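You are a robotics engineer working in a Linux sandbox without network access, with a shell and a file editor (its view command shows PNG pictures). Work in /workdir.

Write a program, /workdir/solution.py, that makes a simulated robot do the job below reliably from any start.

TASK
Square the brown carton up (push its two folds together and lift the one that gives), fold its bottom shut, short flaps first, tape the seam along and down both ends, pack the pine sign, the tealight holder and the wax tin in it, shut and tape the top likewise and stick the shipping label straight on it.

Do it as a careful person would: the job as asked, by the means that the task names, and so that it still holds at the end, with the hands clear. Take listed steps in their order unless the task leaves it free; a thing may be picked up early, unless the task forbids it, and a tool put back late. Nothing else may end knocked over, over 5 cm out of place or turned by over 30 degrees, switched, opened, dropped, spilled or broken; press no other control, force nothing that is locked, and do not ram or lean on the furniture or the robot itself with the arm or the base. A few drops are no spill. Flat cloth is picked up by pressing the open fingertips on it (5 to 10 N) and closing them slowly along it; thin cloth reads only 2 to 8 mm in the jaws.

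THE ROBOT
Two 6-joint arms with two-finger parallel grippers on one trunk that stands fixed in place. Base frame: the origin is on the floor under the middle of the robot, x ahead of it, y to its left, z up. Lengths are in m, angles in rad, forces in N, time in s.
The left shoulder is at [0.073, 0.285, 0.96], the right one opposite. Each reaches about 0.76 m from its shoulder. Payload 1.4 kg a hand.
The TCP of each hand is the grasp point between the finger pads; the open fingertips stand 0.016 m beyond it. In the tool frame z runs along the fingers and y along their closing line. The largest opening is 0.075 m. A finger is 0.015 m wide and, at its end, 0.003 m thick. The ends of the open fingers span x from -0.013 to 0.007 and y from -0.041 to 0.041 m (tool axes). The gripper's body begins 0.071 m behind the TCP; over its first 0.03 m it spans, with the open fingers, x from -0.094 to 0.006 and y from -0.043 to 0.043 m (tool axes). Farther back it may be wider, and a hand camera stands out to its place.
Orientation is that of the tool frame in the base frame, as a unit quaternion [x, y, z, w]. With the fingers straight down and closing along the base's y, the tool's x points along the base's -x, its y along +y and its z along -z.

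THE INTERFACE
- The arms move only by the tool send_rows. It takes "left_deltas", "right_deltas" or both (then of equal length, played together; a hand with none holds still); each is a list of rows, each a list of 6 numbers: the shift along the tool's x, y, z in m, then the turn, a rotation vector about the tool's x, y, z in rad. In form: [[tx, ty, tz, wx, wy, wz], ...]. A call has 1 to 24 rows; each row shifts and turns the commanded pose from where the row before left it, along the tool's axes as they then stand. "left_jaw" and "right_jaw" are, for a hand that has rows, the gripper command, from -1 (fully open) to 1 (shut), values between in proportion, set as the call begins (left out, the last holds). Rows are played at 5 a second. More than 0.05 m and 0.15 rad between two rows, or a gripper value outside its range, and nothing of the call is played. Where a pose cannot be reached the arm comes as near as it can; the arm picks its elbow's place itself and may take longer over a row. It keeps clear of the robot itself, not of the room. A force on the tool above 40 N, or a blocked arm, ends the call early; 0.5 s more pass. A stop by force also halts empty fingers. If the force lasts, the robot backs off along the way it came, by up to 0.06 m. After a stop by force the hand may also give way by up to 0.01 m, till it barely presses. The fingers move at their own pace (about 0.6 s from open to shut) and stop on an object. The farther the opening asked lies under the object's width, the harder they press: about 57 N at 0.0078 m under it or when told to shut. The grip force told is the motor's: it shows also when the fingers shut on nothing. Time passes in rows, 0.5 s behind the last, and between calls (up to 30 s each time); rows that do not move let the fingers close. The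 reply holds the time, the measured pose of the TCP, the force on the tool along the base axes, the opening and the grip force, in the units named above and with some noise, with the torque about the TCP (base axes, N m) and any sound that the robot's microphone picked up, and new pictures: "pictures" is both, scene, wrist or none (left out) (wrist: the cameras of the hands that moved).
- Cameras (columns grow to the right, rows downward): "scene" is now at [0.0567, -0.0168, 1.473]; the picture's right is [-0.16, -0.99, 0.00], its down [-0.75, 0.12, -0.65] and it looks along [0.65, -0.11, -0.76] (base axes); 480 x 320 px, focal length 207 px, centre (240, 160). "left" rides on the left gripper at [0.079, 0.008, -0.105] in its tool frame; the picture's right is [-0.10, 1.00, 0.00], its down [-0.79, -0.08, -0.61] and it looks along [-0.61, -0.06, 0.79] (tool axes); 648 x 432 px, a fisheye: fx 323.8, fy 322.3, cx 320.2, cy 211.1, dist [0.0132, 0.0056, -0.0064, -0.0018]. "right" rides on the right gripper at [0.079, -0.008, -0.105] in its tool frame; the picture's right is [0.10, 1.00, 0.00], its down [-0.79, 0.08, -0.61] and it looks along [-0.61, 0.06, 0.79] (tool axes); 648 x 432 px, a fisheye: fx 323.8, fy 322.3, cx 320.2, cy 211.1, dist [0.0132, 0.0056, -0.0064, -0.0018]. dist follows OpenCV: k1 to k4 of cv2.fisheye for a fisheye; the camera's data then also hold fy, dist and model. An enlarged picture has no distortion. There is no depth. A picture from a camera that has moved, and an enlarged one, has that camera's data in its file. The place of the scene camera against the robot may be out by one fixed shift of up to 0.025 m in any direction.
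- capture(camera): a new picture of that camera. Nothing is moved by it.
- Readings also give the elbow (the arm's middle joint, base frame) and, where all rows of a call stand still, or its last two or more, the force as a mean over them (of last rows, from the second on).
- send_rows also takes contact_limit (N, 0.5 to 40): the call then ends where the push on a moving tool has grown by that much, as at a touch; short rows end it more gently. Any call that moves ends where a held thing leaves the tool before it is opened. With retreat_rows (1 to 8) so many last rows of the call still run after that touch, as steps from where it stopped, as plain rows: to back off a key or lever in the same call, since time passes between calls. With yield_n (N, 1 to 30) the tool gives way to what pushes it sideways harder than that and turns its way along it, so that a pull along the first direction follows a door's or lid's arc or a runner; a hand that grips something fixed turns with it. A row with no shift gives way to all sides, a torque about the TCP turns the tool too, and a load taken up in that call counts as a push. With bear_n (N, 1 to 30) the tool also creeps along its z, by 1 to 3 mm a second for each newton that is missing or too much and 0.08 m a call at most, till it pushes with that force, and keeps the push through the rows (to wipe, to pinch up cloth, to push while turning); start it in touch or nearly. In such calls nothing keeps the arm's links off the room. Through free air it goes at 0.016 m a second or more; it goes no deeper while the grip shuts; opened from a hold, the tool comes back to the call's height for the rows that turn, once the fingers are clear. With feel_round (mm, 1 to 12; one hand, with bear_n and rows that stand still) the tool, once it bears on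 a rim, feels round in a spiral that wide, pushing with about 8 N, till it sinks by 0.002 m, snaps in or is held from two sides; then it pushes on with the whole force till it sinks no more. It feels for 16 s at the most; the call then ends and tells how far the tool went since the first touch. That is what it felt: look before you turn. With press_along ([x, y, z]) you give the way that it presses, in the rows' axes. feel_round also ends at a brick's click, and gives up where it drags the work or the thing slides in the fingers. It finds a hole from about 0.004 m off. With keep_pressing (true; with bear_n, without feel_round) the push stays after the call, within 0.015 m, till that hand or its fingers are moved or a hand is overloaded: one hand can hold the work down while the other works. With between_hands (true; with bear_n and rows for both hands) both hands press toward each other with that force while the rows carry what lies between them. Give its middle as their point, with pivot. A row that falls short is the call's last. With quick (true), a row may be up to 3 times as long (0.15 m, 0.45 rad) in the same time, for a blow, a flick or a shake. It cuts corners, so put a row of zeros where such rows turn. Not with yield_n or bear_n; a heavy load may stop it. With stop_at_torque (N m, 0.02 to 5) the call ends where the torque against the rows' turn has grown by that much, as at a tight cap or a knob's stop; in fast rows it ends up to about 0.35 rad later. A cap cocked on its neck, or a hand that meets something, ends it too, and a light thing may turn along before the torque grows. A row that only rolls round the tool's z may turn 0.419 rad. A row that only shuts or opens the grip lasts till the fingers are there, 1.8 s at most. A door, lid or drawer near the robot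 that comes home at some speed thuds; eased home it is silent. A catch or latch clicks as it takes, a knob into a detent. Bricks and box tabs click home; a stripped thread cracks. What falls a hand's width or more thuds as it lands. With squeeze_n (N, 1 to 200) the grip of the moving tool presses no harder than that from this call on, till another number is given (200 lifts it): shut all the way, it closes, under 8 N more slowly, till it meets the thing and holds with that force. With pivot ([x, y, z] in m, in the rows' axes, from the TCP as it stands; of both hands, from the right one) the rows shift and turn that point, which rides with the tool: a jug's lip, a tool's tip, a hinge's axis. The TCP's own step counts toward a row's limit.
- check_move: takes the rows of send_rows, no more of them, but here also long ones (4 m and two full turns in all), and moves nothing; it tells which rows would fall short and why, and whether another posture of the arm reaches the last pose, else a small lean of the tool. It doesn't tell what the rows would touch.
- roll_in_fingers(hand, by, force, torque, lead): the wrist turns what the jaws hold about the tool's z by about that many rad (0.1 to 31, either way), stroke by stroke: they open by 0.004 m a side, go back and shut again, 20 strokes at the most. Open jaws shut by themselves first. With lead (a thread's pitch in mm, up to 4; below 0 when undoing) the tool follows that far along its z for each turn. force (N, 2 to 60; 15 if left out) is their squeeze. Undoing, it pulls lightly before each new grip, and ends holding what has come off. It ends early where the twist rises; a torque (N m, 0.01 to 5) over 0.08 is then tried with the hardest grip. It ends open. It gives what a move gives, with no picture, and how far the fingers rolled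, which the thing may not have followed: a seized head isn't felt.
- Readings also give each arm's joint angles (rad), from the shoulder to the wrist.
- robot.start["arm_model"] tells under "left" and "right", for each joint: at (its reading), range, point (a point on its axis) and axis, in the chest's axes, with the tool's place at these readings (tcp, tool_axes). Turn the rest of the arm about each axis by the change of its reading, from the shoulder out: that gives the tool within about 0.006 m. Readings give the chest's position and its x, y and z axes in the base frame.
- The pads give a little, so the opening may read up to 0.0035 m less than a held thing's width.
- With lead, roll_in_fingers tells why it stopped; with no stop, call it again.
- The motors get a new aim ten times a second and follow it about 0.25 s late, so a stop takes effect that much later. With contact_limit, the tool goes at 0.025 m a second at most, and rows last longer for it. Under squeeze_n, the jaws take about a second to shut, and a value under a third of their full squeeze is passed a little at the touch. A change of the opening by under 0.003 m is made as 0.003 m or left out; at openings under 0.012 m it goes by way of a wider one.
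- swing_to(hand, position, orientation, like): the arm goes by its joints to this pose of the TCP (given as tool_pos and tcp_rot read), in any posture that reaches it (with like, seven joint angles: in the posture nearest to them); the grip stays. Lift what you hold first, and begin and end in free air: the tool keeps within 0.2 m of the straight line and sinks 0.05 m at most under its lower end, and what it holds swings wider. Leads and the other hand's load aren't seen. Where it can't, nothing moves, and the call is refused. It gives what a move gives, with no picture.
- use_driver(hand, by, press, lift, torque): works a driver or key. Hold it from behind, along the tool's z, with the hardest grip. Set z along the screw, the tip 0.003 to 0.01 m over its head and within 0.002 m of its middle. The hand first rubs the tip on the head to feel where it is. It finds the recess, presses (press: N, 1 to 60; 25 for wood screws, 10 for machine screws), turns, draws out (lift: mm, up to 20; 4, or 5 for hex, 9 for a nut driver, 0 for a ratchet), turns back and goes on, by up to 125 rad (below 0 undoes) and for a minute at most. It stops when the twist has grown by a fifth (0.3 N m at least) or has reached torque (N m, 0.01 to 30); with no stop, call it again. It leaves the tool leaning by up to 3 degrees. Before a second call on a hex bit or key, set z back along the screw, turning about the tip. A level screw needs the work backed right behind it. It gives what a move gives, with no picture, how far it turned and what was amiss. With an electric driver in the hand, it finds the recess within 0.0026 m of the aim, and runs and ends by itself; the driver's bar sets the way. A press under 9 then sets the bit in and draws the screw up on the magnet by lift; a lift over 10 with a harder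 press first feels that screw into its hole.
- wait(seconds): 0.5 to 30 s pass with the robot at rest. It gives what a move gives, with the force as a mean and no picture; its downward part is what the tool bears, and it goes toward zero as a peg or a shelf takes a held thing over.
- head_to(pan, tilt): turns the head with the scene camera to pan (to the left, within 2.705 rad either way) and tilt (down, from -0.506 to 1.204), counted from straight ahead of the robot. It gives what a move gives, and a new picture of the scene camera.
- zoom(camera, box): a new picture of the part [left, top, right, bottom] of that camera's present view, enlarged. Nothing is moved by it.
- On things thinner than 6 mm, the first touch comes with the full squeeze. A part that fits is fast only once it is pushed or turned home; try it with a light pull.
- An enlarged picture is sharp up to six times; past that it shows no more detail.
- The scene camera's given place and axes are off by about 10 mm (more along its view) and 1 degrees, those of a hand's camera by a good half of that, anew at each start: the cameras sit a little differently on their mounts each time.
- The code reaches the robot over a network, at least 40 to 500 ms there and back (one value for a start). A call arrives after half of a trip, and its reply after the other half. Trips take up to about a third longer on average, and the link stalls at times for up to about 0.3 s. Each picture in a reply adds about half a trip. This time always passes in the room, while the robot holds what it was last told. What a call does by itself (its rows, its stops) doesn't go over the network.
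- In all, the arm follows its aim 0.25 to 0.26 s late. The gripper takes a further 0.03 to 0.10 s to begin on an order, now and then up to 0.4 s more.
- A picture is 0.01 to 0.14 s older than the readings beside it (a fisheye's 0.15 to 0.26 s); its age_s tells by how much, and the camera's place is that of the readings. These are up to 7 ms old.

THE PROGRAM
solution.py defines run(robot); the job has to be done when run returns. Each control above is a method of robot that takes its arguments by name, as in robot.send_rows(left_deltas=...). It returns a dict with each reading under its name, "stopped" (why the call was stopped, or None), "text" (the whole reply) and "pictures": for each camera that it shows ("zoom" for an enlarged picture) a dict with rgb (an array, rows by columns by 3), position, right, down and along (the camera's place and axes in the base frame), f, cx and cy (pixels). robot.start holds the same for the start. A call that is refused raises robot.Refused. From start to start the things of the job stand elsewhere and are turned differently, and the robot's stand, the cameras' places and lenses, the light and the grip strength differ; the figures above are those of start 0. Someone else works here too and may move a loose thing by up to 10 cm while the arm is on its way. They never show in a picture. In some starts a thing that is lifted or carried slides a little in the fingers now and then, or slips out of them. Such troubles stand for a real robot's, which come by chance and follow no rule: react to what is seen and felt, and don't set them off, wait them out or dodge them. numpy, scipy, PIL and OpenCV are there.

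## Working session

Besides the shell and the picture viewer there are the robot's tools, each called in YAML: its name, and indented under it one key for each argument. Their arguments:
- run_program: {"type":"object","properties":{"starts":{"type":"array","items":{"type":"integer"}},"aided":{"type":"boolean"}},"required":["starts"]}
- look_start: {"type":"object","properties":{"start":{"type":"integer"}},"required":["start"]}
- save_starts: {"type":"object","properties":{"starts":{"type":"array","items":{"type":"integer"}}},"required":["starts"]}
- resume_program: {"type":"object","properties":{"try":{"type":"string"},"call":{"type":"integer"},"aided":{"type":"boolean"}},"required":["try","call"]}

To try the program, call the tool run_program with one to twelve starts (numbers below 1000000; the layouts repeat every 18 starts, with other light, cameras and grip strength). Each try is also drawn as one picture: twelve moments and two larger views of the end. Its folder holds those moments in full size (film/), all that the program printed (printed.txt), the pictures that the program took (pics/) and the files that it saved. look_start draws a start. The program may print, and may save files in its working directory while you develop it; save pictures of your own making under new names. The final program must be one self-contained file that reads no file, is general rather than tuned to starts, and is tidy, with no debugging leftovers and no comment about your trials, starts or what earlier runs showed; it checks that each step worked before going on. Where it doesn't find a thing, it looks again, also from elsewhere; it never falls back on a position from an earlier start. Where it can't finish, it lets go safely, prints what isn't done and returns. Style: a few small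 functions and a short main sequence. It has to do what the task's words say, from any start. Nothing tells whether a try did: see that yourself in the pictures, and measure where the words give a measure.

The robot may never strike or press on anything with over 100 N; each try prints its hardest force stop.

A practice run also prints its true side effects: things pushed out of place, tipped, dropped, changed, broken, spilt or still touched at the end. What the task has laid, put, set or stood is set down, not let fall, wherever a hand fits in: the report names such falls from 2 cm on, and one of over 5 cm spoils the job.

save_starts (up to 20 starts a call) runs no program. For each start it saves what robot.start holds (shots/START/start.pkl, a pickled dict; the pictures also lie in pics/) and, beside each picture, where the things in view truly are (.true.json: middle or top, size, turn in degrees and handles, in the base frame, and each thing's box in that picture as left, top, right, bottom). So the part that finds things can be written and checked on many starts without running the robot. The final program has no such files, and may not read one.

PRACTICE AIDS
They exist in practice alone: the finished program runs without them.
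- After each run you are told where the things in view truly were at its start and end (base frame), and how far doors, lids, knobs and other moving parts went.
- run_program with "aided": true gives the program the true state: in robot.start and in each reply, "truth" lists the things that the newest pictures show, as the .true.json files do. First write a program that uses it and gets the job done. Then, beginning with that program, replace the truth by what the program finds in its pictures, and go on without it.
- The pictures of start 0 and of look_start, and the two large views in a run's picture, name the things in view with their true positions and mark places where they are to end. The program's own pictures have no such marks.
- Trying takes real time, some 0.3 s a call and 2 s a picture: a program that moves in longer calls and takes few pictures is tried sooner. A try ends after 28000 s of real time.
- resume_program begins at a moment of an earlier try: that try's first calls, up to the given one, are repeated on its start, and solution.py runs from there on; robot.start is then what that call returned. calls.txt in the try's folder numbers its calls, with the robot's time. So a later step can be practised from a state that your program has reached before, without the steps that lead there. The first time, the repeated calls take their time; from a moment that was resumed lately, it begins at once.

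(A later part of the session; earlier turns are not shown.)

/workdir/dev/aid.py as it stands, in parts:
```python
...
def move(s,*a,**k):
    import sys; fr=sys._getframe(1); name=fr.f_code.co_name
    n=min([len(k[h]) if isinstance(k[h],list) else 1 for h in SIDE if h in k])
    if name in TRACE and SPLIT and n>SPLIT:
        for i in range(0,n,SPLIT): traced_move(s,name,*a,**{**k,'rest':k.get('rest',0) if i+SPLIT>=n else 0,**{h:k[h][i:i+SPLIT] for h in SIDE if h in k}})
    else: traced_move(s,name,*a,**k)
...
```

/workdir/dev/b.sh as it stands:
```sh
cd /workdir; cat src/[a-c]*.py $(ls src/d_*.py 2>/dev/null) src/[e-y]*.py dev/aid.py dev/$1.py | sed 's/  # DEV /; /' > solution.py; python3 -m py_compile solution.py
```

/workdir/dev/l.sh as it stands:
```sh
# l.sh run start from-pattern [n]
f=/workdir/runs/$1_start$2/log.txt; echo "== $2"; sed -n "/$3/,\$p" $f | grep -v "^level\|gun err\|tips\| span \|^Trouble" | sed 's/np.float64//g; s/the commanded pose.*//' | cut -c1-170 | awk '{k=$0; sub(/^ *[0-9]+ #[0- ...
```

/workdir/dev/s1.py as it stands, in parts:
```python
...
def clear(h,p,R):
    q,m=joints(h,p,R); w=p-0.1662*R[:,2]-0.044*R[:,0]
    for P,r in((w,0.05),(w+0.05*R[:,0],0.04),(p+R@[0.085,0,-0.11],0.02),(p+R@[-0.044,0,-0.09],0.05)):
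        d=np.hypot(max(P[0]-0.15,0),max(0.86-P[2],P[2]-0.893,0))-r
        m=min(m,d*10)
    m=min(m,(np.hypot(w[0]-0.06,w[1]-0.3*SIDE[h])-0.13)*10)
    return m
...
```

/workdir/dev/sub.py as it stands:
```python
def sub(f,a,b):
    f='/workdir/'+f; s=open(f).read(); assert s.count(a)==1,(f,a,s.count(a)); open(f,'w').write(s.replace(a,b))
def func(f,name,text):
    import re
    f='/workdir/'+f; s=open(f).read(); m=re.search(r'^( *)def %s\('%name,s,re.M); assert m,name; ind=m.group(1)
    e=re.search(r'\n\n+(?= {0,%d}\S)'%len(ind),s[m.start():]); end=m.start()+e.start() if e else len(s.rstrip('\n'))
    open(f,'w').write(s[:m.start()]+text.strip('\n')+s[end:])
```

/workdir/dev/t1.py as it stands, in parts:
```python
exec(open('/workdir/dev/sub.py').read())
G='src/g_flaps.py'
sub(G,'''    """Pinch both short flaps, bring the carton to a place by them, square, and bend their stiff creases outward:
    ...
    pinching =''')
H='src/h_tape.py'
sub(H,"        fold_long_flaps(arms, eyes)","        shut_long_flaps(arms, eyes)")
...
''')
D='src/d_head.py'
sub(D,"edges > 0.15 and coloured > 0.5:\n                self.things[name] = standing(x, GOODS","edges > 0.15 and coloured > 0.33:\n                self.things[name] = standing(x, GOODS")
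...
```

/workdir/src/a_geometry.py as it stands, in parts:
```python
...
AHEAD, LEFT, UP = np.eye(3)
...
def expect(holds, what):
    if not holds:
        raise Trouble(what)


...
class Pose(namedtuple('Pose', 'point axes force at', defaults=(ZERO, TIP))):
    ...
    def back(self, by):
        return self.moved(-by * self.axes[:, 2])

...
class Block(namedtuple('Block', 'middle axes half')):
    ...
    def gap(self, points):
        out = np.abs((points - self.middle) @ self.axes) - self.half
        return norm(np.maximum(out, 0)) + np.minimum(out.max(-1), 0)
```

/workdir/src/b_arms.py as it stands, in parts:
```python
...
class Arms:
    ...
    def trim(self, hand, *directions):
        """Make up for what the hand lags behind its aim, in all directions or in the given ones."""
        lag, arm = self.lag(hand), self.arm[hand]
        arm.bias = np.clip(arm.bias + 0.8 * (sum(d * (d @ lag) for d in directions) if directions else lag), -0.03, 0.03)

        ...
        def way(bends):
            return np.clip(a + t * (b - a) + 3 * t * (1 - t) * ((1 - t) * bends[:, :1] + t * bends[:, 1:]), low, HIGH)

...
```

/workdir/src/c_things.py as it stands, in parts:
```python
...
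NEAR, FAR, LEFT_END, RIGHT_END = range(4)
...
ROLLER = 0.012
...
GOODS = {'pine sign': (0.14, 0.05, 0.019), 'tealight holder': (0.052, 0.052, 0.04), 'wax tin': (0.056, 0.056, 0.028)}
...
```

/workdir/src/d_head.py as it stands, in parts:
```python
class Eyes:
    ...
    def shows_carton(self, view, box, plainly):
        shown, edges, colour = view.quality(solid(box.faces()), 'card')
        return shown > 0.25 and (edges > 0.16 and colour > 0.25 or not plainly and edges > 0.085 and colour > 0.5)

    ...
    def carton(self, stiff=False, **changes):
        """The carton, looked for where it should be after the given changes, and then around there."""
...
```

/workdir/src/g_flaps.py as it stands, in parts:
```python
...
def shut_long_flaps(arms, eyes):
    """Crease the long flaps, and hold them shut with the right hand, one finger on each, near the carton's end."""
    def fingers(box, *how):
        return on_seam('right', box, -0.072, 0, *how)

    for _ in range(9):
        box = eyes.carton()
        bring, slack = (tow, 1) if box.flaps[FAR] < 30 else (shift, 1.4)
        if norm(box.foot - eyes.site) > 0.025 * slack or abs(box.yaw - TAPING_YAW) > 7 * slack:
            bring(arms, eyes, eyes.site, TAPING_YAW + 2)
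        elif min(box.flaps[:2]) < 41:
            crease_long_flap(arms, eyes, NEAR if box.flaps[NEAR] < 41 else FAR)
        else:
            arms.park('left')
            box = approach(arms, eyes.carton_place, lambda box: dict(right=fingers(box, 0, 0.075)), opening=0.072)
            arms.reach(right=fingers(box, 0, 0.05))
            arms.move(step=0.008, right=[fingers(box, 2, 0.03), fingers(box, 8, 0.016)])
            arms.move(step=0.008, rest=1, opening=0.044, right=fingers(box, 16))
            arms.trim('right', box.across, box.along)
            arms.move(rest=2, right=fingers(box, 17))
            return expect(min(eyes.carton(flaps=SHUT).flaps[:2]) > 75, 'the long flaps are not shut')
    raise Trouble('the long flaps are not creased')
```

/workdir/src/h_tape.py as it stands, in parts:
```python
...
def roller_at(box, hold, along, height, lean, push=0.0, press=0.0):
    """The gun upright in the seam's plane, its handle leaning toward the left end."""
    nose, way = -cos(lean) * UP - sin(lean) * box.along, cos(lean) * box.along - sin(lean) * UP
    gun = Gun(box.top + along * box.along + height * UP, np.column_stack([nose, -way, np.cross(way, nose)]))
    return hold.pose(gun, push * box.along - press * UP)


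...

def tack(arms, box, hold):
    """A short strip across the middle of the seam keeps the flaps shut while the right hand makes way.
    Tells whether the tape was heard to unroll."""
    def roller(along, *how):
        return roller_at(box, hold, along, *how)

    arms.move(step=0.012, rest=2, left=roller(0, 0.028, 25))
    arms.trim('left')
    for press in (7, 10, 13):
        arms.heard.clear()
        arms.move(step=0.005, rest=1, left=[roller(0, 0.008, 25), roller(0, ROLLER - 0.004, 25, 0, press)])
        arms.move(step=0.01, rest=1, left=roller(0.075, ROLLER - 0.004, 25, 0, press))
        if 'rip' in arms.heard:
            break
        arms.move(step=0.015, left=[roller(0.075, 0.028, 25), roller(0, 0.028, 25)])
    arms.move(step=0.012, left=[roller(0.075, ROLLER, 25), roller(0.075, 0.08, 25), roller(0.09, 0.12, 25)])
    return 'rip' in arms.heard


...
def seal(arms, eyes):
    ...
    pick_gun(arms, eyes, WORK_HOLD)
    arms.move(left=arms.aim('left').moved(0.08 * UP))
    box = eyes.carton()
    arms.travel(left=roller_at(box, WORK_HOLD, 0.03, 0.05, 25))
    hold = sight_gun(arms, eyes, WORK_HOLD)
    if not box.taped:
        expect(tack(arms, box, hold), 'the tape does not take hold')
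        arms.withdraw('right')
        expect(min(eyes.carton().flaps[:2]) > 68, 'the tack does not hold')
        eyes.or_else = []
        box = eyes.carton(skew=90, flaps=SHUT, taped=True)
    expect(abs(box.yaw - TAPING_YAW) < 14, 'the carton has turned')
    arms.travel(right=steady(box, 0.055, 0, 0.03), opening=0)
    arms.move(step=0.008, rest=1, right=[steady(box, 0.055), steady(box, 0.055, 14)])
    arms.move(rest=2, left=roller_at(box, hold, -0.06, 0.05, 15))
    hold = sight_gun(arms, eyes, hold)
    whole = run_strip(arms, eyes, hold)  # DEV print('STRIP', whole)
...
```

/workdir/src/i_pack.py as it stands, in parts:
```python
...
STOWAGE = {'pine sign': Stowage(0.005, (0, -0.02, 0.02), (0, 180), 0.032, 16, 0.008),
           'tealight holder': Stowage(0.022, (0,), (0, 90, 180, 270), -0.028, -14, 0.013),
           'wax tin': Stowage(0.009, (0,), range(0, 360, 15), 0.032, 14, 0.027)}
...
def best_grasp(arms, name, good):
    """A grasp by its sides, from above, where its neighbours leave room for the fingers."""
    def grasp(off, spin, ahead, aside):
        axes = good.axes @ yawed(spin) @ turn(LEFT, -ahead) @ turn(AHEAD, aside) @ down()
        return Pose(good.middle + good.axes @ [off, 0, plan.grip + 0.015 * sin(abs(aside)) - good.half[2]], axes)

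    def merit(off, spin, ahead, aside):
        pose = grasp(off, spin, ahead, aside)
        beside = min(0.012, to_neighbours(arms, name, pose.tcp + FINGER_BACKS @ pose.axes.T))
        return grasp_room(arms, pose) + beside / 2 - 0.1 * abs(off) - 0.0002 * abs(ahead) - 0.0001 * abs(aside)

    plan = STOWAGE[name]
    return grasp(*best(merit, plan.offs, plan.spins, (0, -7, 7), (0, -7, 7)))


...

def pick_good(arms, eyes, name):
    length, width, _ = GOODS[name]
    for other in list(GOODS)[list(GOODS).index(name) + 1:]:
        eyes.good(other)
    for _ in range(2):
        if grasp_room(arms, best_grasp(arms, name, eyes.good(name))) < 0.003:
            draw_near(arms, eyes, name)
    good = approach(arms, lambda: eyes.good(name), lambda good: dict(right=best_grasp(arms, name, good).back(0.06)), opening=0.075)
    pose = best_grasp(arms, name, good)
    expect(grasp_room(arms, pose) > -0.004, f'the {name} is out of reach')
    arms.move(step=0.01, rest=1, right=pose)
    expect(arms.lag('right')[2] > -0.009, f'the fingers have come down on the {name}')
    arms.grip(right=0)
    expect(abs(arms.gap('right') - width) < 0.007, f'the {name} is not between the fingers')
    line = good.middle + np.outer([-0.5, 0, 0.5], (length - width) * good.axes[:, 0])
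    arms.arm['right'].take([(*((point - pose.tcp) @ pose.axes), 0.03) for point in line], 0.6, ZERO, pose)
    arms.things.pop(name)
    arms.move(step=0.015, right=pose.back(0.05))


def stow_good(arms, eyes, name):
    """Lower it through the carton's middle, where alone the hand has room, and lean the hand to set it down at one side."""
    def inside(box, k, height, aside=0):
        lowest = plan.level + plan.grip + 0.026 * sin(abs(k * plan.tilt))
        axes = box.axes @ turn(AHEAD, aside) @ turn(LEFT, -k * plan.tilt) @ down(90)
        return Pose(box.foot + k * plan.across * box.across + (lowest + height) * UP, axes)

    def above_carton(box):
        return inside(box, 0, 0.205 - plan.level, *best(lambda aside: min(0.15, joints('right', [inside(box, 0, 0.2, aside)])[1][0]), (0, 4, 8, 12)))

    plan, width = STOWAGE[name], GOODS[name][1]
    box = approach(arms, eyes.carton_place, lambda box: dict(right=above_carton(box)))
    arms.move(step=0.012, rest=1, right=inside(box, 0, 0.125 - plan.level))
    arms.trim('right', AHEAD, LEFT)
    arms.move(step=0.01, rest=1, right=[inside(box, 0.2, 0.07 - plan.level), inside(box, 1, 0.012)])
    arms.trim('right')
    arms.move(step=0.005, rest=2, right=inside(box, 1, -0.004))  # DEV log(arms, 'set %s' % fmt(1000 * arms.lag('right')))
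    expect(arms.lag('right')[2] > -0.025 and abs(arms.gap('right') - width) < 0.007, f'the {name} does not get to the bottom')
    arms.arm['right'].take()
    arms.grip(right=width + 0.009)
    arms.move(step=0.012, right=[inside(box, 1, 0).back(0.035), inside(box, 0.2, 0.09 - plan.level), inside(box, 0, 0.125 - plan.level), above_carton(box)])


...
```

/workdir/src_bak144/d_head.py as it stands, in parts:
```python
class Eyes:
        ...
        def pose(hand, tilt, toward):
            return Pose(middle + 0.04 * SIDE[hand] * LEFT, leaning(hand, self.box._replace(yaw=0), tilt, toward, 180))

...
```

View /workdir/pics/a.png

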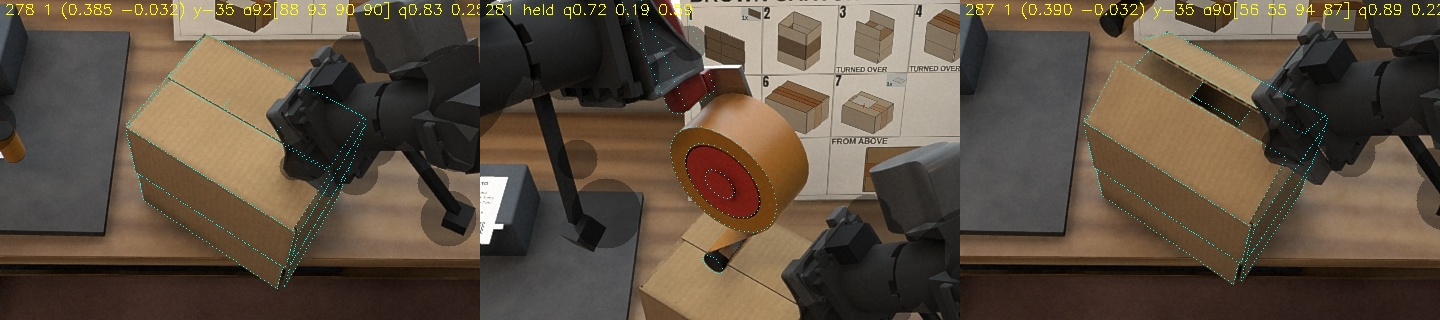

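```bash
cd /workdir; python3 - <<'E'
exec(open('/workdir/dev/sub.py').read())
sub('src/g_flaps.py',"opening=0.044, right=fingers(box, 16))","opening=0.044, right=fingers(box, 13))")
sub('src/g_flaps.py',"arms.move(rest=2, right=fingers(box, 17))","arms.move(rest=2, right=fingers(box, 13.5))")
func('src/h_tape.py','tack','''def tack(arms, box, hold):
    """A short strip across the middle of the seam keeps the flaps shut while the right hand makes way.
    Tells whether the tape was heard to unroll."""
    def roller(along, *how):
        return roller_at(box, hold, along, *how)

    for press in (7, 10, 13):
        arms.move(step=0.012, rest=2, left=roller(0, 0.028, 25))
        arms.trim('left')
        arms.move(step=0.005, rest=1, left=[roller(0, 0.008, 25), roller(0, ROLLER - 0.004, 25, 0, press)])
        arms.heard.clear()
        arms.move(step=0.01, rest=1, left=roller(0.075, ROLLER - 0.004, 25, 0, press))
        unrolled = 'rip' in arms.heard
        arms.move(step=0.012, left=[roller(0.075, ROLLER, 25), roller(0.075, 0.08, 25), roller(0.09, 0.12, 25)])
        if unrolled:
            return True
    return False
''')
sub('src/h_tape.py',"expect(min(eyes.carton().flaps[:2]) > 68, 'the tack does not hold')","expect(eyes.carton().flaps[NEAR] > 68, 'the tack does not hold')")
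sub('src/d_head.py',"return shown > 0.25 and (edges > 0.16 and colour > 0.25 or not plainly and edges > 0.085 and colour > 0.5)",
 "return shown > 0.25 and colour > 0.25 and edges > (0.16 if plainly else max(0.085, 0.04 / colour))")
sub('src/i_pack.py',"    length, width, _ = GOODS[name]\n","    length, width, height = GOODS[name]\n")
sub('src/i_pack.py',"""    arms.move(step=0.01, rest=1, right=pose)
""","""    for above in (0.043, 0.03):
        arms.move(step=0.01, rest=1, right=pose.back(above))
        arms.trim('right', AHEAD, LEFT)
    arms.move(step=0.007, rest=1, right=pose)
""")
sub('src/i_pack.py',"expect(abs(arms.gap('right') - width) < 0.007, f'the {name} is not between the fingers')","expect(min(abs(arms.gap('right') - size) for size in (width, height)) < 0.007, f'the {name} is not between the fingers')")
sub('src/i_pack.py',"plan, width = STOWAGE[name], GOODS[name][1]","plan, width = STOWAGE[name], arms.gap('right') + 0.002")
E
sed -n '/def tack/,/^def steady/p' src/h_tape.py | head -25; sh dev/l.sh 188 117 "STEP 2" 30; sed -n 60,162p src/e_square.py
```

```text
def tack(arms, box, hold):
    """A short strip across the middle of the seam keeps the flaps shut while the right hand makes way.
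    Tells whether the tape was heard to unroll."""
    def roller(along, *how):
        return roller_at(box, hold, along, *how)

    for press in (7, 10, 13):
        arms.move(step=0.012, rest=2, left=roller(0, 0.028, 25))
        arms.trim('left')
        arms.move(step=0.005, rest=1, left=[roller(0, 0.008, 25), roller(0, ROLLER - 0.004, 25, 0, press)])
        arms.heard.clear()
        arms.move(step=0.01, rest=1, left=roller(0.075, ROLLER - 0.004, 25, 0, press))
        unrolled = 'rip' in arms.heard
        arms.move(step=0.012, left=[roller(0.075, ROLLER, 25), roller(0.075, 0.08, 25), roller(0.09, 0.12, 25)])
        if unrolled:
            return True
    return False


def steady(box, across, force=0.0, height=0.0):
== 117
 248 #121 STEP 2 squaring the carton up
 248 #122 > lay_out
 266 #131 BOX 0 (0.363 0.020) y1 a2
 277 #139 BOX 0 (0.370 0.014) y1 a2
 277 #139 > push_folds
#144 T square_up>push_folds>push>play>play: the arm was stopped: stopped in row 9 (right hand): the force on the tool passed its limit at 40 N (the readin
 287 #145 > let_go
 300 #157 > lay_out
 300 #157 > push_folds
 331 #169 BOX 0 (0.374 0.018) y-1 a51
 339 #172 BOX 0 (0.379 -0.095) y-3 a83 TRUE 0 (0.372 -0.099) y-2 a87 OFF 0 4
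 355 #176 BOX 0 (0.375 -0.108) y-3 a69
 355 #176 > press_over
 383 #185 BOX 0 (0.372 -0.138) y-1 a94 TRUE 0 (0.369 -0.132) y-1 a92
 383 #185 STEP 3 standing it bottom up
 383 #186 BOX 0 (0.372 -0.140) y-1 a94 TRUE 0 (0.369 -0.132) y-1 a92
 383 #186 > shift
{'left': (10, 45), 'right': (10, 45)} [0.012, 0.012]
 383 #187 BOX 0 (0.372 -0.139) y-1 a94 TRUE 0 (0.369 -0.132) y-1 a92
 401 #195 BOX 0 (0.427 -0.105) y-5 a92
 401 #195 > stand_up
((0.035, 40), 0.02)
 436 #210 BOX 1 (0.365 0.019) y2 a87[ 0  0 -1  3]
 436 #210 STEP 4 easing the short bottom flaps
 436 #210 > ease_short_flaps
 436 #211 BOX 1 (0.366 0.019) y2 a86[ 0  1 -1 -1]
 469 #223 STEP 5 folding the short bottom flaps
 469 #224 BOX 1 (0.374 0.018) y2 a89[  0   0 -12 -13]
 497 #237 BOX 1 (0.390 0.019) y1 a89[-1 -2 93 94]
 497 #237 STEP 6 shutting and taping the bottom
        arms.move(step=0.015, **in_step(hands(goal, 0, 2), hands(goal, 0.05)))
        box = eyes.carton(foot=goal.foot, yaw=0)


def push_folds(arms, eyes, slant):
    """Push the two folds together and lift the one that gives, till the carton leans the other way.
    Lying flat, it opens only when pushed just between its layers: one right finger rests on the table,
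    and the hand's slant sets the edge of the other at that height."""
    def hands(box, skew, force=0.0, lean=22, out=0.0, height=0.0, press=0.0):
        box = box._replace(foot=box.foot - 0.012 * box.across)
        fixed, gives = box.foot + HALF_LENGTH * box.along + CARD * UP, box.fold(skew)
        way, ahead = unit(gives - fixed), np.interp(skew, [20, 70], [0, 12])
        return dict(left=Pose(fixed + out * box.along + (level['left'] + height) * UP, aimed(box, ahead, -lean),
                              force * way * [1, 1, 0.3] - press * UP, TIP - 0.003 * LEFT),
                    right=Pose(gives - out * box.along + (level['right'] + height) * UP, aimed(box, ahead, slant),
                               -force * way - press * UP, TIP + 0.0065 * LEFT))

    def push(*stages, step=0.006, rest=2):
        arms.move(step=step, rest=rest, **in_step(*(hands(box, *stage) for stage in stages)))
        return arms.span()

    def release(skew, lean):
        arms.move(step=0.012, **in_step(*(hands(box, a, 0, lean) for a in np.linspace(skew, start, 5)), hands(box, start, 0, lean, 0.025, 0.05)))

    flat = eyes.box.skew < 15
    start, slant, level = (FLAT, slant, dict(left=0, right=0)) if flat else (eyes.box.skew, 10, dict(left=0, right=-0.02))
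    box = approach(arms, eyes.carton_place, lambda box: hands(box, start, 0, 22, 0.013, 0.03), opening=dict(left=0, right=0.007))
    push((start, 0, 22, 0.013, -0.007), rest=1)
    level = {hand: min(0.005, level[hand] - 0.007 - arms.lag(hand)[2] * (flat or hand == 'left')) for hand in SIDE}  # DEV print('level', [round(-7 - 1000 * arms.lag(h)[2]) for h in SIDE], arms.gap('right'))
    span = push((start, 0, 22, 0.013, 0, 2.5 * flat), (start, 0, 22, -0.003, 0, 2.5 * flat), (start, 5, 22, -0.003, 0, 2.5 * flat))
    for skew, force, least, most in FIRST_PUSHES if flat else ((start, 8, -1, 1), (max(45, start), 11, -1, 1)):
        span, before = push((skew, force)), span  # DEV log(arms, 'span %d %d %.1f %.1f %s %s' % (skew, force, 1000 * span, 1000 * (before - span), fmt(1000 * arms.lag('left')), fmt(1000 * arms.lag('right'))))
        if not least < before - span < most:
            push((skew, 6))
            return release(skew, 22)
    box = eyes.carton(skew=45)
    level['left'] += 0.006
    push((60, 8), (74, 6, 26), rest=0)
    box = box._replace(foot=box.foot + min(0, leaning_place(arms, box) - box.foot[1]) * box.along)
    push((76, 6, 27), step=0.01)
    box = eyes.carton(foot=box.foot + arms.lag('right') * [0, -1, 0], skew=76)
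    if box.skew < 50:
        return arms.withdraw(*SIDE, by=0.06)
    level['left'] = arms.where('left')[2] - TABLE - CARD
    push((80, 5, 29), (90, 4, 35), (100, 4, 42), (110, 4, 50), (124, 4, 55), rest=15)
    start = 60
    release(124, 45)
    eyes.foresee(skew=75)


def at_fold(hand, box, style, out=0.0, height=0.0, force=0.0):
    """The shut fingers at the lying carton's lower fold; style: how far they point ahead and inward."""
    outward, axes = SIDE[hand] * box.along, aimed(box, style[0], -SIDE[hand] * style[1])
    return Pose(box.foot + (HALF_LENGTH + CARD + out) * outward + (0.006 + height) * UP, axes, -force * outward)


def room_at_fold(arms, hand, box):
    return min(0.02, arms.room(['carton'], **{hand: [at_fold(hand, box, (10, 48), out, 0.015 + out / 2) for out in (0, 0.04, 0.08)]}))


def leaning_place(arms, box):
    """How far to the side the carton is leant over: where both hands have room beside it."""
    def merit(y):
        return sum(room_at_fold(arms, hand, box._replace(foot=on_table([box.foot[0], y]))) for hand in SIDE) - 0.02 * y

    return max(np.arange(-0.09, 0.06, 0.01), key=merit)


def press_over(arms, eyes):
    """Lean the carton over as far as its folds go, from where it springs back to square.
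    The right fingers sit astride the upper fold and bear down on it, so that the carton does not slide."""
    def astride(box, skew, force=0.0, rest=90):
        slant, moment = np.interp(skew, [60, 139], [40, 20]), 0.55 * np.clip((skew - rest) / 48, 0, 1)
        push = (moment / 0.15 + force * cos(skew)) / sin(skew) * box.along - force * UP
        point = box.fold(skew) + (0.04 * sin(skew + slant) - CARD) / sin(skew) * box.along + CARD * UP
        return Pose(point, aimed(box, 8, slant), push if force else ZERO, TIP + 0.02 * LEFT)

    def stop(box, *how):
        return at_fold('left', box, (10, 48), *how)

    box = approach(arms, eyes.carton_place, lambda box: dict(left=stop(box, 0.02, 0.02), right=astride(box, box.skew).back(0.055)), opening=dict(left=0, right=0.04))
    arms.move(step=0.007, rest=1, left=stop(box, 0.002), right=astride(box, box.skew).back(-0.002))
    arms.move(step=0.007, **in_step(*(dict(left=stop(box, 0, 0, 1), right=astride(box, skew, 6, box.skew)) for skew in np.linspace(box.skew, 105, 4))))
    arms.move(step=0.015, left=[stop(box, 0.05, 0.02), stop(box, 0.11, 0.05)])
    arms.move(step=0.007, rest=10, right=[astride(box, skew, 6, box.skew) for skew in (115, 127, 139)])
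    arms.move(step=0.01, right=[astride(box, skew, 5) for skew in (125, 112, 104)] + [astride(box, 96), astride(box, 92).back(0.07)])
    eyes.foresee(skew=90)


def square_up(arms, eyes):
    for slant in (38, 33, 43, 38, 28, 48, 35, 41, 38):
        skew = eyes.carton().skew
        if abs(skew - 90) < 8:
            return
        if skew < 15:
            lay_out(arms, eyes)
        if skew < 55:
            push_folds(arms, eyes, slant)
        else:
            press_over(arms, eyes)
    raise Trouble('the carton is not square')
```

```bash
cd /workdir; python3 - <<'E'
exec(open('/workdir/dev/sub.py').read())
sub('src/i_pack.py',"def stow_good(arms, eyes, name):","def stow_good(arms, eyes, name, width):")
sub('src/i_pack.py',"plan, width = STOWAGE[name], arms.gap('right') + 0.002","plan = STOWAGE[name]")
sub('src/i_pack.py',"""    expect(min(abs(arms.gap('right') - size) for size in (width, height)) < 0.007, f'the {name} is not between the fingers')
""","""    held = min((width, height), key=lambda size: abs(arms.gap('right') - size))
    expect(abs(arms.gap('right') - held) < 0.007, f'the {name} is not between the fingers')
""")
sub('src/i_pack.py',"""    arms.move(step=0.015, right=pose.back(0.05))
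""","""    arms.move(step=0.015, right=pose.back(0.05))
    return held
""")
sub('src/i_pack.py',"def pick_good(arms, eyes, name):\n","def pick_good(arms, eyes, name):\n    \"\"\"Lift one of the goods; gives its width between the fingers.\"\"\"\n")
sub('src/i_pack.py',"""    pick_good(arms, eyes, name)
    try:
        stow_good(arms, eyes, name)""","""    width = pick_good(arms, eyes, name)
    try:
        stow_good(arms, eyes, name, width)""")
E
grep -n -A12 "#139 > push_folds" runs/188_start117/log.txt | cut -c1-420; grep -h "^14[0-5] " runs/188_start117/defl.txt; grep -i "force" runs/188_start117/printed.txt | cut -c1-300
```

```text
18: 277 #139 > push_folds
19-level [1, 2] 0.0058
20-Trouble squaring the carton up: the arm was stopped: stopped in row 9 (right hand): the force on the tool passed its limit at 40 N (the readings are from after the stop); the commanded pose is now the measured one
21-#144 T square_up>push_folds>push>play>play: the arm was stopped: stopped in row 9 (right hand): the force on the tool passed its limit at 40 N (the readin
22- 287 #145 > let_go
23- 300 #157 > lay_out
24- 300 #157 > push_folds
25-level [1, 2] 0.0058
26- 320 #163 span 2 9 356.3 1.4 (-6 2 -3) (-3 -2 -4)
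27- 322 #164 span 9 12 354.8 1.5 (-5 2 -2) (0 -2 3)
28- 324 #165 span 11 17 351.8 3.0 (-6 4 -3) (1 -3 2)
29- 326 #166 span 13 20 349.7 2.1 (-6 5 -3) (1 -4 -1)
30- 328 #167 span 28 19 341.8 7.9 (-6 5 -3) (2 -5 -8)
#144 T square_up>push_folds>push>play>play: the arm was stopped: stopped in row 9 (right hand): the force on the tool passed its limit at 40 N (the readin
```

```bash
cd /workdir; sh dev/b.sh m1
```

```text
(no output)
```

run_program:
  starts: [110,115,117,118,119,120,121,122,123,124,125,126]
  aided: true

```text
start 110: the program ran to its end; ended at 1159 s after 626 calls; force stops 0; side effects: none; picture: runs/194_start110/film.png
truly, at the start (base frame, m): pine sign middle [0.388, -0.499, 0.764], turned 94.0 degrees; brown carton inside top [0.382, -0.127, 0.818], turned -82.0 degrees; tealight holder middle [0.507, -0.446, 0.775], turned 88.0 degrees; wax tin middle [0.51, -0.544, 0.769], turned 92.0 degrees; shipping label middle [0.559, 0.344, 0.83], turned -91.0 degrees; brown carton left bottom flap middle [0.338, -0.103, 0.748], turned to 0.0 degrees (shut 90.0, open 0.0); brown carton front bottom flap middle [0.338, -0.133, 0.742], turned to 0.0 degrees (shut 90.0, open 0.0); brown carton left wall middle [0.422, -0.091, 0.748], turned to 2.0 degrees (shut 90.0, open 0.0); brown carton left top flap middle [0.506, -0.079, 0.748], turned to 0.0 degrees (shut 90.0, open 0.0); red work board middle [0.458, -0.497, 0.747], turned 92.0 degrees; brown carton right bottom flap middle [0.367, -0.311, 0.744], turned to -0.0 degrees (shut 90.0, open 0.0); brown carton back bottom flap middle [0.359, -0.282, 0.751], turned to 0.0 degrees (shut 90.0, open 0.0); red tape gun middle [0.485, 0.205, 0.784], turned -1.0 degrees; brown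 carton back wall middle [0.447, -0.269, 0.751], turned to 178.0 degrees (shut 90.0, open 0.0); brown carton back top flap middle [0.535, -0.257, 0.751], turned to 0.0 degrees (shut 90.0, open 0.0); black work board middle [0.493, 0.273, 0.747], turned -91.0 degrees
truly, at the end (base frame, m): brown carton middle [0.462, -0.066, 0.792], turned -118.0 degrees; shipping label middle [0.369, -0.015, 0.845], turned 153.0 degrees; red work board middle [0.458, -0.497, 0.747], turned 92.0 degrees; black work board middle [0.493, 0.273, 0.747], turned -91.0 degrees; brown carton right wall middle [0.345, -0.123, 0.792], turned to 92.0 degrees (shut 90.0, open 0.0)
truly, parts that move: brown carton left bottom flap turns from 90 (shut) to 0 (open) degrees: 0 at the start, -44.3 to 172 on the way, 89.7 at the end; brown carton front bottom flap turns from 90 (shut) to 0 (open) degrees: 0 at the start, 0 to 90.5 on the way, 90 at the end; brown carton left wall turns from 90 (shut) to 0 (open) degrees: 2 at the start, 2 to 135 on the way, 92 at the end; brown carton left top flap turns from 90 (shut) to 0 (open) degrees: 0 at the start, -69.3 to 155.3 on the way, 90.8 at the end; brown carton right bottom flap turns from 90 (shut) to 0 (open) degrees: -0 at the start, -43.3 to 172 on the way, 89.7 at the end; brown carton back bottom flap turns from 90 (shut) to 0 (open) degrees: 0 at the start, -12.6 to 90.4 on the way, 90 at the end; brown carton back wall turns from 90 (shut) to 0 (open) degrees: 178 at the start, 45 to 178 on the way, 88 at the end; brown carton back top flap turns from 90 (shut) to 0 (open) degrees: 0 at the start, -0.9 to 90.4 on the way, 90.2 at the end
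DONE to step 16 #625

start 115: the program ran to its end; ended at 1017 s after 564 calls; force stops 0; side effects: tape gun is still touched; order carton front top is still touched; tape gun does not stay where it was left; picture: runs/194_start115/film.png
truly, at the start (base frame, m): pine sign middle [0.495, -0.566, 0.764], turned 175.0 degrees; brown carton inside top [0.409, -0.025, 0.818], turned -86.0 degrees; tealight holder middle [0.461, -0.44, 0.775], turned 169.0 degrees; wax tin middle [0.558, -0.453, 0.769], turned 173.0 degrees; shipping label middle [0.563, 0.333, 0.83], turned -93.0 degrees; brown carton back bottom flap middle [0.375, -0.177, 0.751], turned to 0.0 degrees (shut 90.0, open 0.0); brown carton left bottom flap middle [0.367, 0.003, 0.748], turned to 0.0 degrees (shut 90.0, open 0.0); brown carton front bottom flap middle [0.365, -0.028, 0.742], turned to 0.0 degrees (shut 90.0, open 0.0); brown carton back wall middle [0.464, -0.171, 0.751], turned to 178.0 degrees (shut 90.0, open 0.0); brown carton left wall middle [0.452, 0.008, 0.748], turned to 2.0 degrees (shut 90.0, open 0.0); brown carton back top flap middle [0.553, -0.166, 0.751], turned to 0.0 degrees (shut 90.0, open 0.0); brown carton left top flap middle [0.537, 0.014, 0.748], turned to 0.0 degrees (shut 90.0, open 0.0); red tape gun middle [0.484, 0.197, 0.784], turned -3.0 degrees; brown carton front top flap middle [0.543, -0.016, 0.742], turned to 0.0 degrees (shut 90.0, open 0.0); black work board middle [0.494, 0.264, 0.747], turned -93.0 degrees; red work board middle [0.504, -0.496, 0.747], turned 173.0 degrees
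truly, at the end (base frame, m): brown carton middle [0.487, -0.071, 0.792], turned -117.0 degrees; pine sign middle [0.442, -0.053, 0.757], turned -119.0 degrees; tealight holder middle [0.384, -0.021, 0.764], turned -112.0 degrees; wax tin middle [0.445, -0.05, 0.78], turned 164.0 degrees; shipping label middle [0.563, 0.333, 0.83], turned -93.0 degrees; brown carton front top flap middle [0.453, -0.054, 0.843], turned to 90.4 degrees (shut 90.0, open 0.0); brown carton right top flap middle [0.388, -0.097, 0.838], turned to 92.5 degrees (shut 90.0, open 0.0); red tape gun middle [0.348, -0.176, 1.042], turned -116.0 degrees; brown carton right wall middle [0.37, -0.131, 0.792], turned to 90.1 degrees (shut 90.0, open 0.0); brown carton back top flap middle [0.384, -0.019, 0.843], turned to 90.4 degrees (shut 90.0, open 0.0); brown carton left top flap middle [0.45, 0.025, 0.838], turned to 92.6 degrees (shut 90.0, open 0.0); brown carton front bottom flap middle [0.453, -0.054, 0.742], turned to 90.0 degrees (shut 90.0, open 0.0); brown carton back wall middle [0.35, -0.001, 0.793], turned to 89.9 degrees (shut 90.0, open 0.0); brown carton back bottom flap middle [0.384, -0.018, 0.742], turned to 90.0 degrees (shut 90.0, open 0.0); brown carton left bottom flap middle [0.45, 0.025, 0.746], turned to 89.7 degrees (shut 90.0, open 0.0); brown carton left wall middle [0.467, 0.059, 0.793], turned to 90.1 degrees (shut 90.0, open 0.0)
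truly, parts that move: brown carton back bottom flap turns from 90 (shut) to 0 (open) degrees: 0 at the start, -10.7 to 90.4 on the way, 90 at the end; brown carton left bottom flap turns from 90 (shut) to 0 (open) degrees: 0 at the start, -43.5 to 157.2 on the way, 89.7 at the end; brown carton front bottom flap turns from 90 (shut) to 0 (open) degrees: 0 at the start, 0 to 90.4 on the way, 90 at the end; brown carton back wall turns from 90 (shut) to 0 (open) degrees: 178 at the start, 45 to 178 on the way, 89.9 at the end; brown carton left wall turns from 90 (shut) to 0 (open) degrees: 2 at the start, 2 to 135 on the way, 90.1 at the end; brown carton back top flap turns from 90 (shut) to 0 (open) degrees: 0 at the start, 0 to 90.6 on the way, 90.4 at the end; brown carton left top flap turns from 90 (shut) to 0 (open) degrees: 0 at the start, -68.8 to 172 on the way, 92.6 at the end; brown carton front top flap turns from 90 (shut) to 0 (open) degrees: 0 at the start, -2.3 to 90.6 on the way, 90.4 at the end
#522 T seal>run_strip>roll>play>play: the arm was stopped: out of reach
#562 T seal>run_strip><genexpr>>take_hold>roll>play>play: the arm was stopped: out of reach
FAILED step 13 #563

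start 117: the program ran to its end; ended at 1405 s after 658 calls; force stops 0; side effects: none; picture: runs/194_start117/film.png
truly, at the start (base frame, m): pine sign middle [0.41, -0.355, 0.764], turned 16.0 degrees; brown carton inside top [0.332, -0.01, 0.818], turned -88.0 degrees; tealight holder middle [0.489, -0.459, 0.775], turned 10.0 degrees; wax tin middle [0.394, -0.484, 0.769], turned 14.0 degrees; shipping label middle [0.566, 0.392, 0.83], turned -89.0 degrees; brown carton left bottom flap middle [0.29, 0.019, 0.748], turned to 0.0 degrees (shut 90.0, open 0.0); brown carton back bottom flap middle [0.293, -0.161, 0.751], turned to 0.0 degrees (shut 90.0, open 0.0); brown carton front bottom flap middle [0.288, -0.012, 0.742], turned to 0.0 degrees (shut 90.0, open 0.0); brown carton back wall middle [0.381, -0.158, 0.751], turned to 178.0 degrees (shut 90.0, open 0.0); brown carton left wall middle [0.375, 0.022, 0.748], turned to 2.0 degrees (shut 90.0, open 0.0); brown carton back top flap middle [0.47, -0.155, 0.751], turned to 0.0 degrees (shut 90.0, open 0.0); brown carton left top flap middle [0.46, 0.024, 0.748], turned to 0.0 degrees (shut 90.0, open 0.0); brown carton front top flap middle [0.465, -0.006, 0.742], turned to 0.0 degrees (shut 90.0, open 0.0); red work board middle [0.428, -0.423, 0.747], turned 14.0 degrees; red tape gun middle [0.496, 0.252, 0.784], turned 1.0 degrees; carton leaflet middle [0.68, -0.112, 0.873], turned -88.0 degrees
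truly, at the end (base frame, m): brown carton middle [0.452, -0.007, 0.792], turned -119.0 degrees; shipping label middle [0.357, 0.031, 0.845], turned 151.0 degrees; red work board middle [0.428, -0.423, 0.747], turned 14.0 degrees; black work board middle [0.502, 0.319, 0.747], turned -89.0 degrees; red tape gun middle [0.5, 0.253, 0.784], turned 0.0 degrees
truly, parts that move: brown carton left bottom flap turns from 90 (shut) to 0 (open) degrees: 0 at the start, -44.7 to 172 on the way, 89.7 at the end; brown carton back bottom flap turns from 90 (shut) to 0 (open) degrees: 0 at the start, -7.3 to 90.8 on the way, 90 at the end; brown carton front bottom flap turns from 90 (shut) to 0 (open) degrees: 0 at the start, 0 to 90.8 on the way, 90 at the end; brown carton back wall turns from 90 (shut) to 0 (open) degrees: 178 at the start, 45 to 178 on the way, 90 at the end; brown carton left wall turns from 90 (shut) to 0 (open) degrees: 2 at the start, 2 to 135 on the way, 90 at the end; brown carton back top flap turns from 90 (shut) to 0 (open) degrees: 0 at the start, -2 to 91.1 on the way, 90.5 at the end; brown carton left top flap turns from 90 (shut) to 0 (open) degrees: 0 at the start, -69.3 to 172 on the way, 96.3 at the end; brown carton front top flap turns from 90 (shut) to 0 (open) degrees: 0 at the start, -2 to 91.1 on the way, 90.7 at the end
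#432 T pack>pick_good: the fingers have come down on the wax tin
DONE to step 16 #657

start 118: the program ran to its end; ended at 1479 s after 636 calls; force stops 0; side effects: none; picture: runs/194_start118/film.png
truly, at the start (base frame, m): pine sign middle [0.325, -0.37, 0.764], turned 123.0 degrees; brown carton inside top [0.357, 0.189, 0.818], turned -96.0 degrees; tealight holder middle [0.402, -0.265, 0.775], turned 117.0 degrees; wax tin middle [0.452, -0.349, 0.769], turned 121.0 degrees; shipping label middle [0.493, 0.548, 0.83], turned -93.0 degrees; brown carton left bottom flap middle [0.32, 0.223, 0.748], turned to 0.0 degrees (shut 90.0, open 0.0); brown carton front bottom flap middle [0.313, 0.194, 0.742], turned to 0.0 degrees (shut 90.0, open 0.0); brown carton left wall middle [0.405, 0.214, 0.748], turned to 2.0 degrees (shut 90.0, open 0.0); brown carton left top flap middle [0.489, 0.205, 0.748], turned to 0.0 degrees (shut 90.0, open 0.0); brown carton back bottom flap middle [0.297, 0.044, 0.751], turned to 0.0 degrees (shut 90.0, open 0.0); red tape gun middle [0.415, 0.412, 0.784], turned -3.0 degrees; brown carton front top flap middle [0.49, 0.175, 0.742], turned to 0.0 degrees (shut 90.0, open 0.0); brown carton back wall middle [0.386, 0.035, 0.751], turned to 178.0 degrees (shut 90.0, open 0.0); brown carton back top flap middle [0.474, 0.026, 0.751], turned to 0.0 degrees (shut 90.0, open 0.0); black work board middle [0.425, 0.479, 0.747], turned -93.0 degrees; carton leaflet middle [0.643, 0.097, 0.873], turned -90.0 degrees
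truly, at the end (base frame, m): brown carton middle [0.462, -0.017, 0.792], turned -117.0 degrees; shipping label middle [0.367, 0.026, 0.845], turned 152.0 degrees; red tape gun middle [0.417, 0.414, 0.784], turned -4.0 degrees; black work board middle [0.425, 0.479, 0.747], turned -93.0 degrees; red work board middle [0.385, -0.334, 0.747], turned 121.0 degrees
truly, parts that move: brown carton left bottom flap turns from 90 (shut) to 0 (open) degrees: 0 at the start, -44.4 to 172 on the way, 89.7 at the end; brown carton front bottom flap turns from 90 (shut) to 0 (open) degrees: 0 at the start, 0 to 90.6 on the way, 90 at the end; brown carton left wall turns from 90 (shut) to 0 (open) degrees: 2 at the start, 2 to 135 on the way, 92 at the end; brown carton left top flap turns from 90 (shut) to 0 (open) degrees: 0 at the start, -69.6 to 154.6 on the way, 91.8 at the end; brown carton back bottom flap turns from 90 (shut) to 0 (open) degrees: 0 at the start, -8 to 90.6 on the way, 90 at the end; brown carton front top flap turns from 90 (shut) to 0 (open) degrees: 0 at the start, -2.1 to 90.5 on the way, 90.5 at the end; brown carton back wall turns from 90 (shut) to 0 (open) degrees: 178 at the start, 45 to 178 on the way, 88 at the end; brown carton back top flap turns from 90 (shut) to 0 (open) degrees: 0 at the start, -0.4 to 90.4 on the way, 90.1 at the end
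DONE to step 16 #635

start 119: the program ran to its end; ended at 1419 s after 691 calls; force stops 0; side effects: wax tin was let fall 2 cm into its place; picture: runs/194_start119/film.png
truly, at the start (base frame, m): pine sign middle [0.487, -0.344, 0.764], turned -94.0 degrees; brown carton inside top [0.356, 0.029, 0.818], turned -97.0 degrees; tealight holder middle [0.362, -0.38, 0.775], turned -100.0 degrees; wax tin middle [0.373, -0.283, 0.769], turned -96.0 degrees; shipping label middle [0.54, 0.426, 0.83], turned -86.0 degrees; brown carton left bottom flap middle [0.319, 0.064, 0.748], turned to 0.0 degrees (shut 90.0, open 0.0); brown carton back wall middle [0.382, -0.125, 0.751], turned to 178.0 degrees (shut 90.0, open 0.0); brown carton front bottom flap middle [0.312, 0.035, 0.742], turned to 0.0 degrees (shut 90.0, open 0.0); brown carton back bottom flap middle [0.294, -0.114, 0.751], turned to 0.0 degrees (shut 90.0, open 0.0); brown carton back top flap middle [0.47, -0.135, 0.751], turned to 0.0 degrees (shut 90.0, open 0.0); brown carton left wall middle [0.404, 0.054, 0.748], turned to 2.0 degrees (shut 90.0, open 0.0); red work board middle [0.418, -0.336, 0.747], turned -96.0 degrees; brown carton left top flap middle [0.488, 0.044, 0.748], turned to 0.0 degrees (shut 90.0, open 0.0); brown carton front top flap middle [0.488, 0.013, 0.742], turned to 0.0 degrees (shut 90.0, open 0.0); red tape gun middle [0.479, 0.281, 0.784], turned 4.0 degrees; carton leaflet middle [0.698, -0.03, 0.873], turned -90.0 degrees
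truly, at the end (base frame, m): brown carton middle [0.46, -0.016, 0.792], turned -120.0 degrees; shipping label middle [0.352, 0.03, 0.845], turned 149.0 degrees; red work board middle [0.418, -0.336, 0.747], turned -96.0 degrees; black work board middle [0.481, 0.349, 0.747], turned -86.0 degrees; red tape gun middle [0.479, 0.283, 0.784], turned 5.0 degrees
truly, parts that move: brown carton left bottom flap turns from 90 (shut) to 0 (open) degrees: 0 at the start, -44.6 to 172 on the way, 89.7 at the end; brown carton back wall turns from 90 (shut) to 0 (open) degrees: 178 at the start, 45 to 178 on the way, 88.2 at the end; brown carton front bottom flap turns from 90 (shut) to 0 (open) degrees: 0 at the start, 0 to 90.6 on the way, 90 at the end; brown carton back bottom flap turns from 90 (shut) to 0 (open) degrees: 0 at the start, -10.5 to 90.6 on the way, 90 at the end; brown carton back top flap turns from 90 (shut) to 0 (open) degrees: 0 at the start, -0.7 to 90.5 on the way, 90.2 at the end; brown carton left wall turns from 90 (shut) to 0 (open) degrees: 2 at the start, 2 to 135 on the way, 91.8 at the end; brown carton left top flap turns from 90 (shut) to 0 (open) degrees: 0 at the start, -69.8 to 172 on the way, 93.5 at the end; brown carton front top flap turns from 90 (shut) to 0 (open) degrees: 0 at the start, -2.5 to 90.6 on the way, 90.6 at the end
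#620 T put_label>peel_label: more than the label is between the fingers
DONE to step 16 #690

start 120: the program ran to its end; ended at 1233 s after 677 calls; force stops 1, the hardest at 40 N; side effects: none; picture: runs/194_start120/film.png
truly, at the start (base frame, m): pine sign middle [0.435, -0.473, 0.764], turned 84.0 degrees; brown carton inside top [0.381, -0.047, 0.818], turned -86.0 degrees; tealight holder middle [0.561, -0.439, 0.775], turned 78.0 degrees; wax tin middle [0.548, -0.537, 0.769], turned 82.0 degrees; shipping label middle [0.562, 0.39, 0.83], turned -100.0 degrees; brown carton left bottom flap middle [0.338, -0.02, 0.748], turned to 0.0 degrees (shut 90.0, open 0.0); brown carton front bottom flap middle [0.337, -0.051, 0.742], turned to 0.0 degrees (shut 90.0, open 0.0); brown carton left wall middle [0.423, -0.014, 0.748], turned to 2.0 degrees (shut 90.0, open 0.0); brown carton left top flap middle [0.508, -0.008, 0.748], turned to 0.0 degrees (shut 90.0, open 0.0); brown carton back bottom flap middle [0.347, -0.2, 0.751], turned to 0.0 degrees (shut 90.0, open 0.0); brown carton front top flap middle [0.514, -0.038, 0.742], turned to 0.0 degrees (shut 90.0, open 0.0); red tape gun middle [0.468, 0.264, 0.784], turned -10.0 degrees; red work board middle [0.505, -0.482, 0.747], turned 82.0 degrees; brown carton back wall middle [0.436, -0.194, 0.751], turned to 178.0 degrees (shut 90.0, open 0.0); brown carton right bottom flap middle [0.353, -0.23, 0.744], turned to -0.0 degrees (shut 90.0, open 0.0); black work board middle [0.486, 0.33, 0.747], turned -100.0 degrees
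truly, at the end (base frame, m): brown carton middle [0.454, 0.026, 0.792], turned -100.0 degrees; shipping label middle [0.348, 0.028, 0.845], turned 170.0 degrees; red work board middle [0.505, -0.482, 0.747], turned 82.0 degrees; black work board middle [0.486, 0.33, 0.747], turned -100.0 degrees; red tape gun middle [0.469, 0.263, 0.784], turned -8.0 degrees; brown carton left wall middle [0.395, 0.142, 0.792], turned to 88.2 degrees (shut 90.0, open 0.0)
truly, parts that move: brown carton left bottom flap turns from 90 (shut) to 0 (open) degrees: 0 at the start, -44.5 to 172 on the way, 89.7 at the end; brown carton front bottom flap turns from 90 (shut) to 0 (open) degrees: 0 at the start, 0 to 90.6 on the way, 90 at the end; brown carton left wall turns from 90 (shut) to 0 (open) degrees: 2 at the start, 2 to 135 on the way, 88.2 at the end; brown carton left top flap turns from 90 (shut) to 0 (open) degrees: 0 at the start, -69.4 to 172 on the way, 92.7 at the end; brown carton back bottom flap turns from 90 (shut) to 0 (open) degrees: 0 at the start, -8.5 to 90.5 on the way, 90 at the end; brown carton front top flap turns from 90 (shut) to 0 (open) degrees: 0 at the start, -2.4 to 90.4 on the way, 90.4 at the end; brown carton back wall turns from 90 (shut) to 0 (open) degrees: 178 at the start, 45 to 178 on the way, 91.8 at the end; brown carton right bottom flap turns from 90 (shut) to 0 (open) degrees: -0 at the start, -44 to 172 on the way, 89.7 at the end
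#583 T move_gun>put_gun>set_down>grip>play>play: the arm was stopped: stopped in row 1 (left hand): the force on the tool passed its limit at 40 N (the reading
DONE to step 16 #676

start 121: the program ran to its end; ended at 1378 s after 679 calls; force stops 0; side effects: wax tin was let fall 2 cm into its place; picture: runs/194_start121/film.png
truly, at the start (base frame, m): pine sign middle [0.571, -0.465, 0.764], turned -73.0 degrees; brown carton inside top [0.408, 0.0, 0.818], turned -80.0 degrees; tealight holder middle [0.469, -0.545, 0.775], turned -79.0 degrees; wax tin middle [0.443, -0.451, 0.769], turned -75.0 degrees; shipping label middle [0.629, 0.382, 0.83], turned -92.0 degrees; brown carton back bottom flap middle [0.391, -0.155, 0.751], turned to 0.0 degrees (shut 90.0, open 0.0); brown carton left bottom flap middle [0.363, 0.023, 0.748], turned to 0.0 degrees (shut 90.0, open 0.0); brown carton front bottom flap middle [0.365, -0.008, 0.742], turned to 0.0 degrees (shut 90.0, open 0.0); brown carton back wall middle [0.478, -0.14, 0.751], turned to 178.0 degrees (shut 90.0, open 0.0); brown carton left wall middle [0.447, 0.037, 0.748], turned to 2.0 degrees (shut 90.0, open 0.0); brown carton back top flap middle [0.566, -0.125, 0.751], turned to 0.0 degrees (shut 90.0, open 0.0); brown carton left top flap middle [0.531, 0.052, 0.748], turned to 0.0 degrees (shut 90.0, open 0.0); brown carton front top flap middle [0.54, 0.023, 0.742], turned to 0.0 degrees (shut 90.0, open 0.0); red work board middle [0.504, -0.484, 0.747], turned -75.0 degrees; red tape gun middle [0.553, 0.245, 0.784], turned -2.0 degrees; carton leaflet middle [0.741, -0.085, 0.873], turned -89.0 degrees
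truly, at the end (base frame, m): brown carton middle [0.475, 0.018, 0.792], turned -98.0 degrees; shipping label middle [0.371, 0.031, 0.845], turned 171.0 degrees; red work board middle [0.504, -0.484, 0.747], turned -75.0 degrees
truly, parts that move: brown carton back bottom flap turns from 90 (shut) to 0 (open) degrees: 0 at the start, -9.4 to 90.4 on the way, 90 at the end; brown carton left bottom flap turns from 90 (shut) to 0 (open) degrees: 0 at the start, -45.2 to 172 on the way, 89.7 at the end; brown carton front bottom flap turns from 90 (shut) to 0 (open) degrees: 0 at the start, 0 to 90.5 on the way, 90 at the end; brown carton back wall turns from 90 (shut) to 0 (open) degrees: 178 at the start, 45 to 178 on the way, 87.9 at the end; brown carton left wall turns from 90 (shut) to 0 (open) degrees: 2 at the start, 2 to 135 on the way, 92.1 at the end; brown carton back top flap turns from 90 (shut) to 0 (open) degrees: 0 at the start, -1.5 to 90.6 on the way, 90.3 at the end; brown carton left top flap turns from 90 (shut) to 0 (open) degrees: 0 at the start, -69.8 to 172 on the way, 98.2 at the end; brown carton front top flap turns from 90 (shut) to 0 (open) degrees: 0 at the start, -6.2 to 90.6 on the way, 90.5 at the end
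#609 T put_label>peel_label: more than the label is between the fingers
DONE to step 16 #678

start 122: the program ran to its end; ended at 1120 s after 576 calls; force stops 2, the hardest at 40 N; side effects: tape gun is still touched; picture: runs/194_start122/film.png
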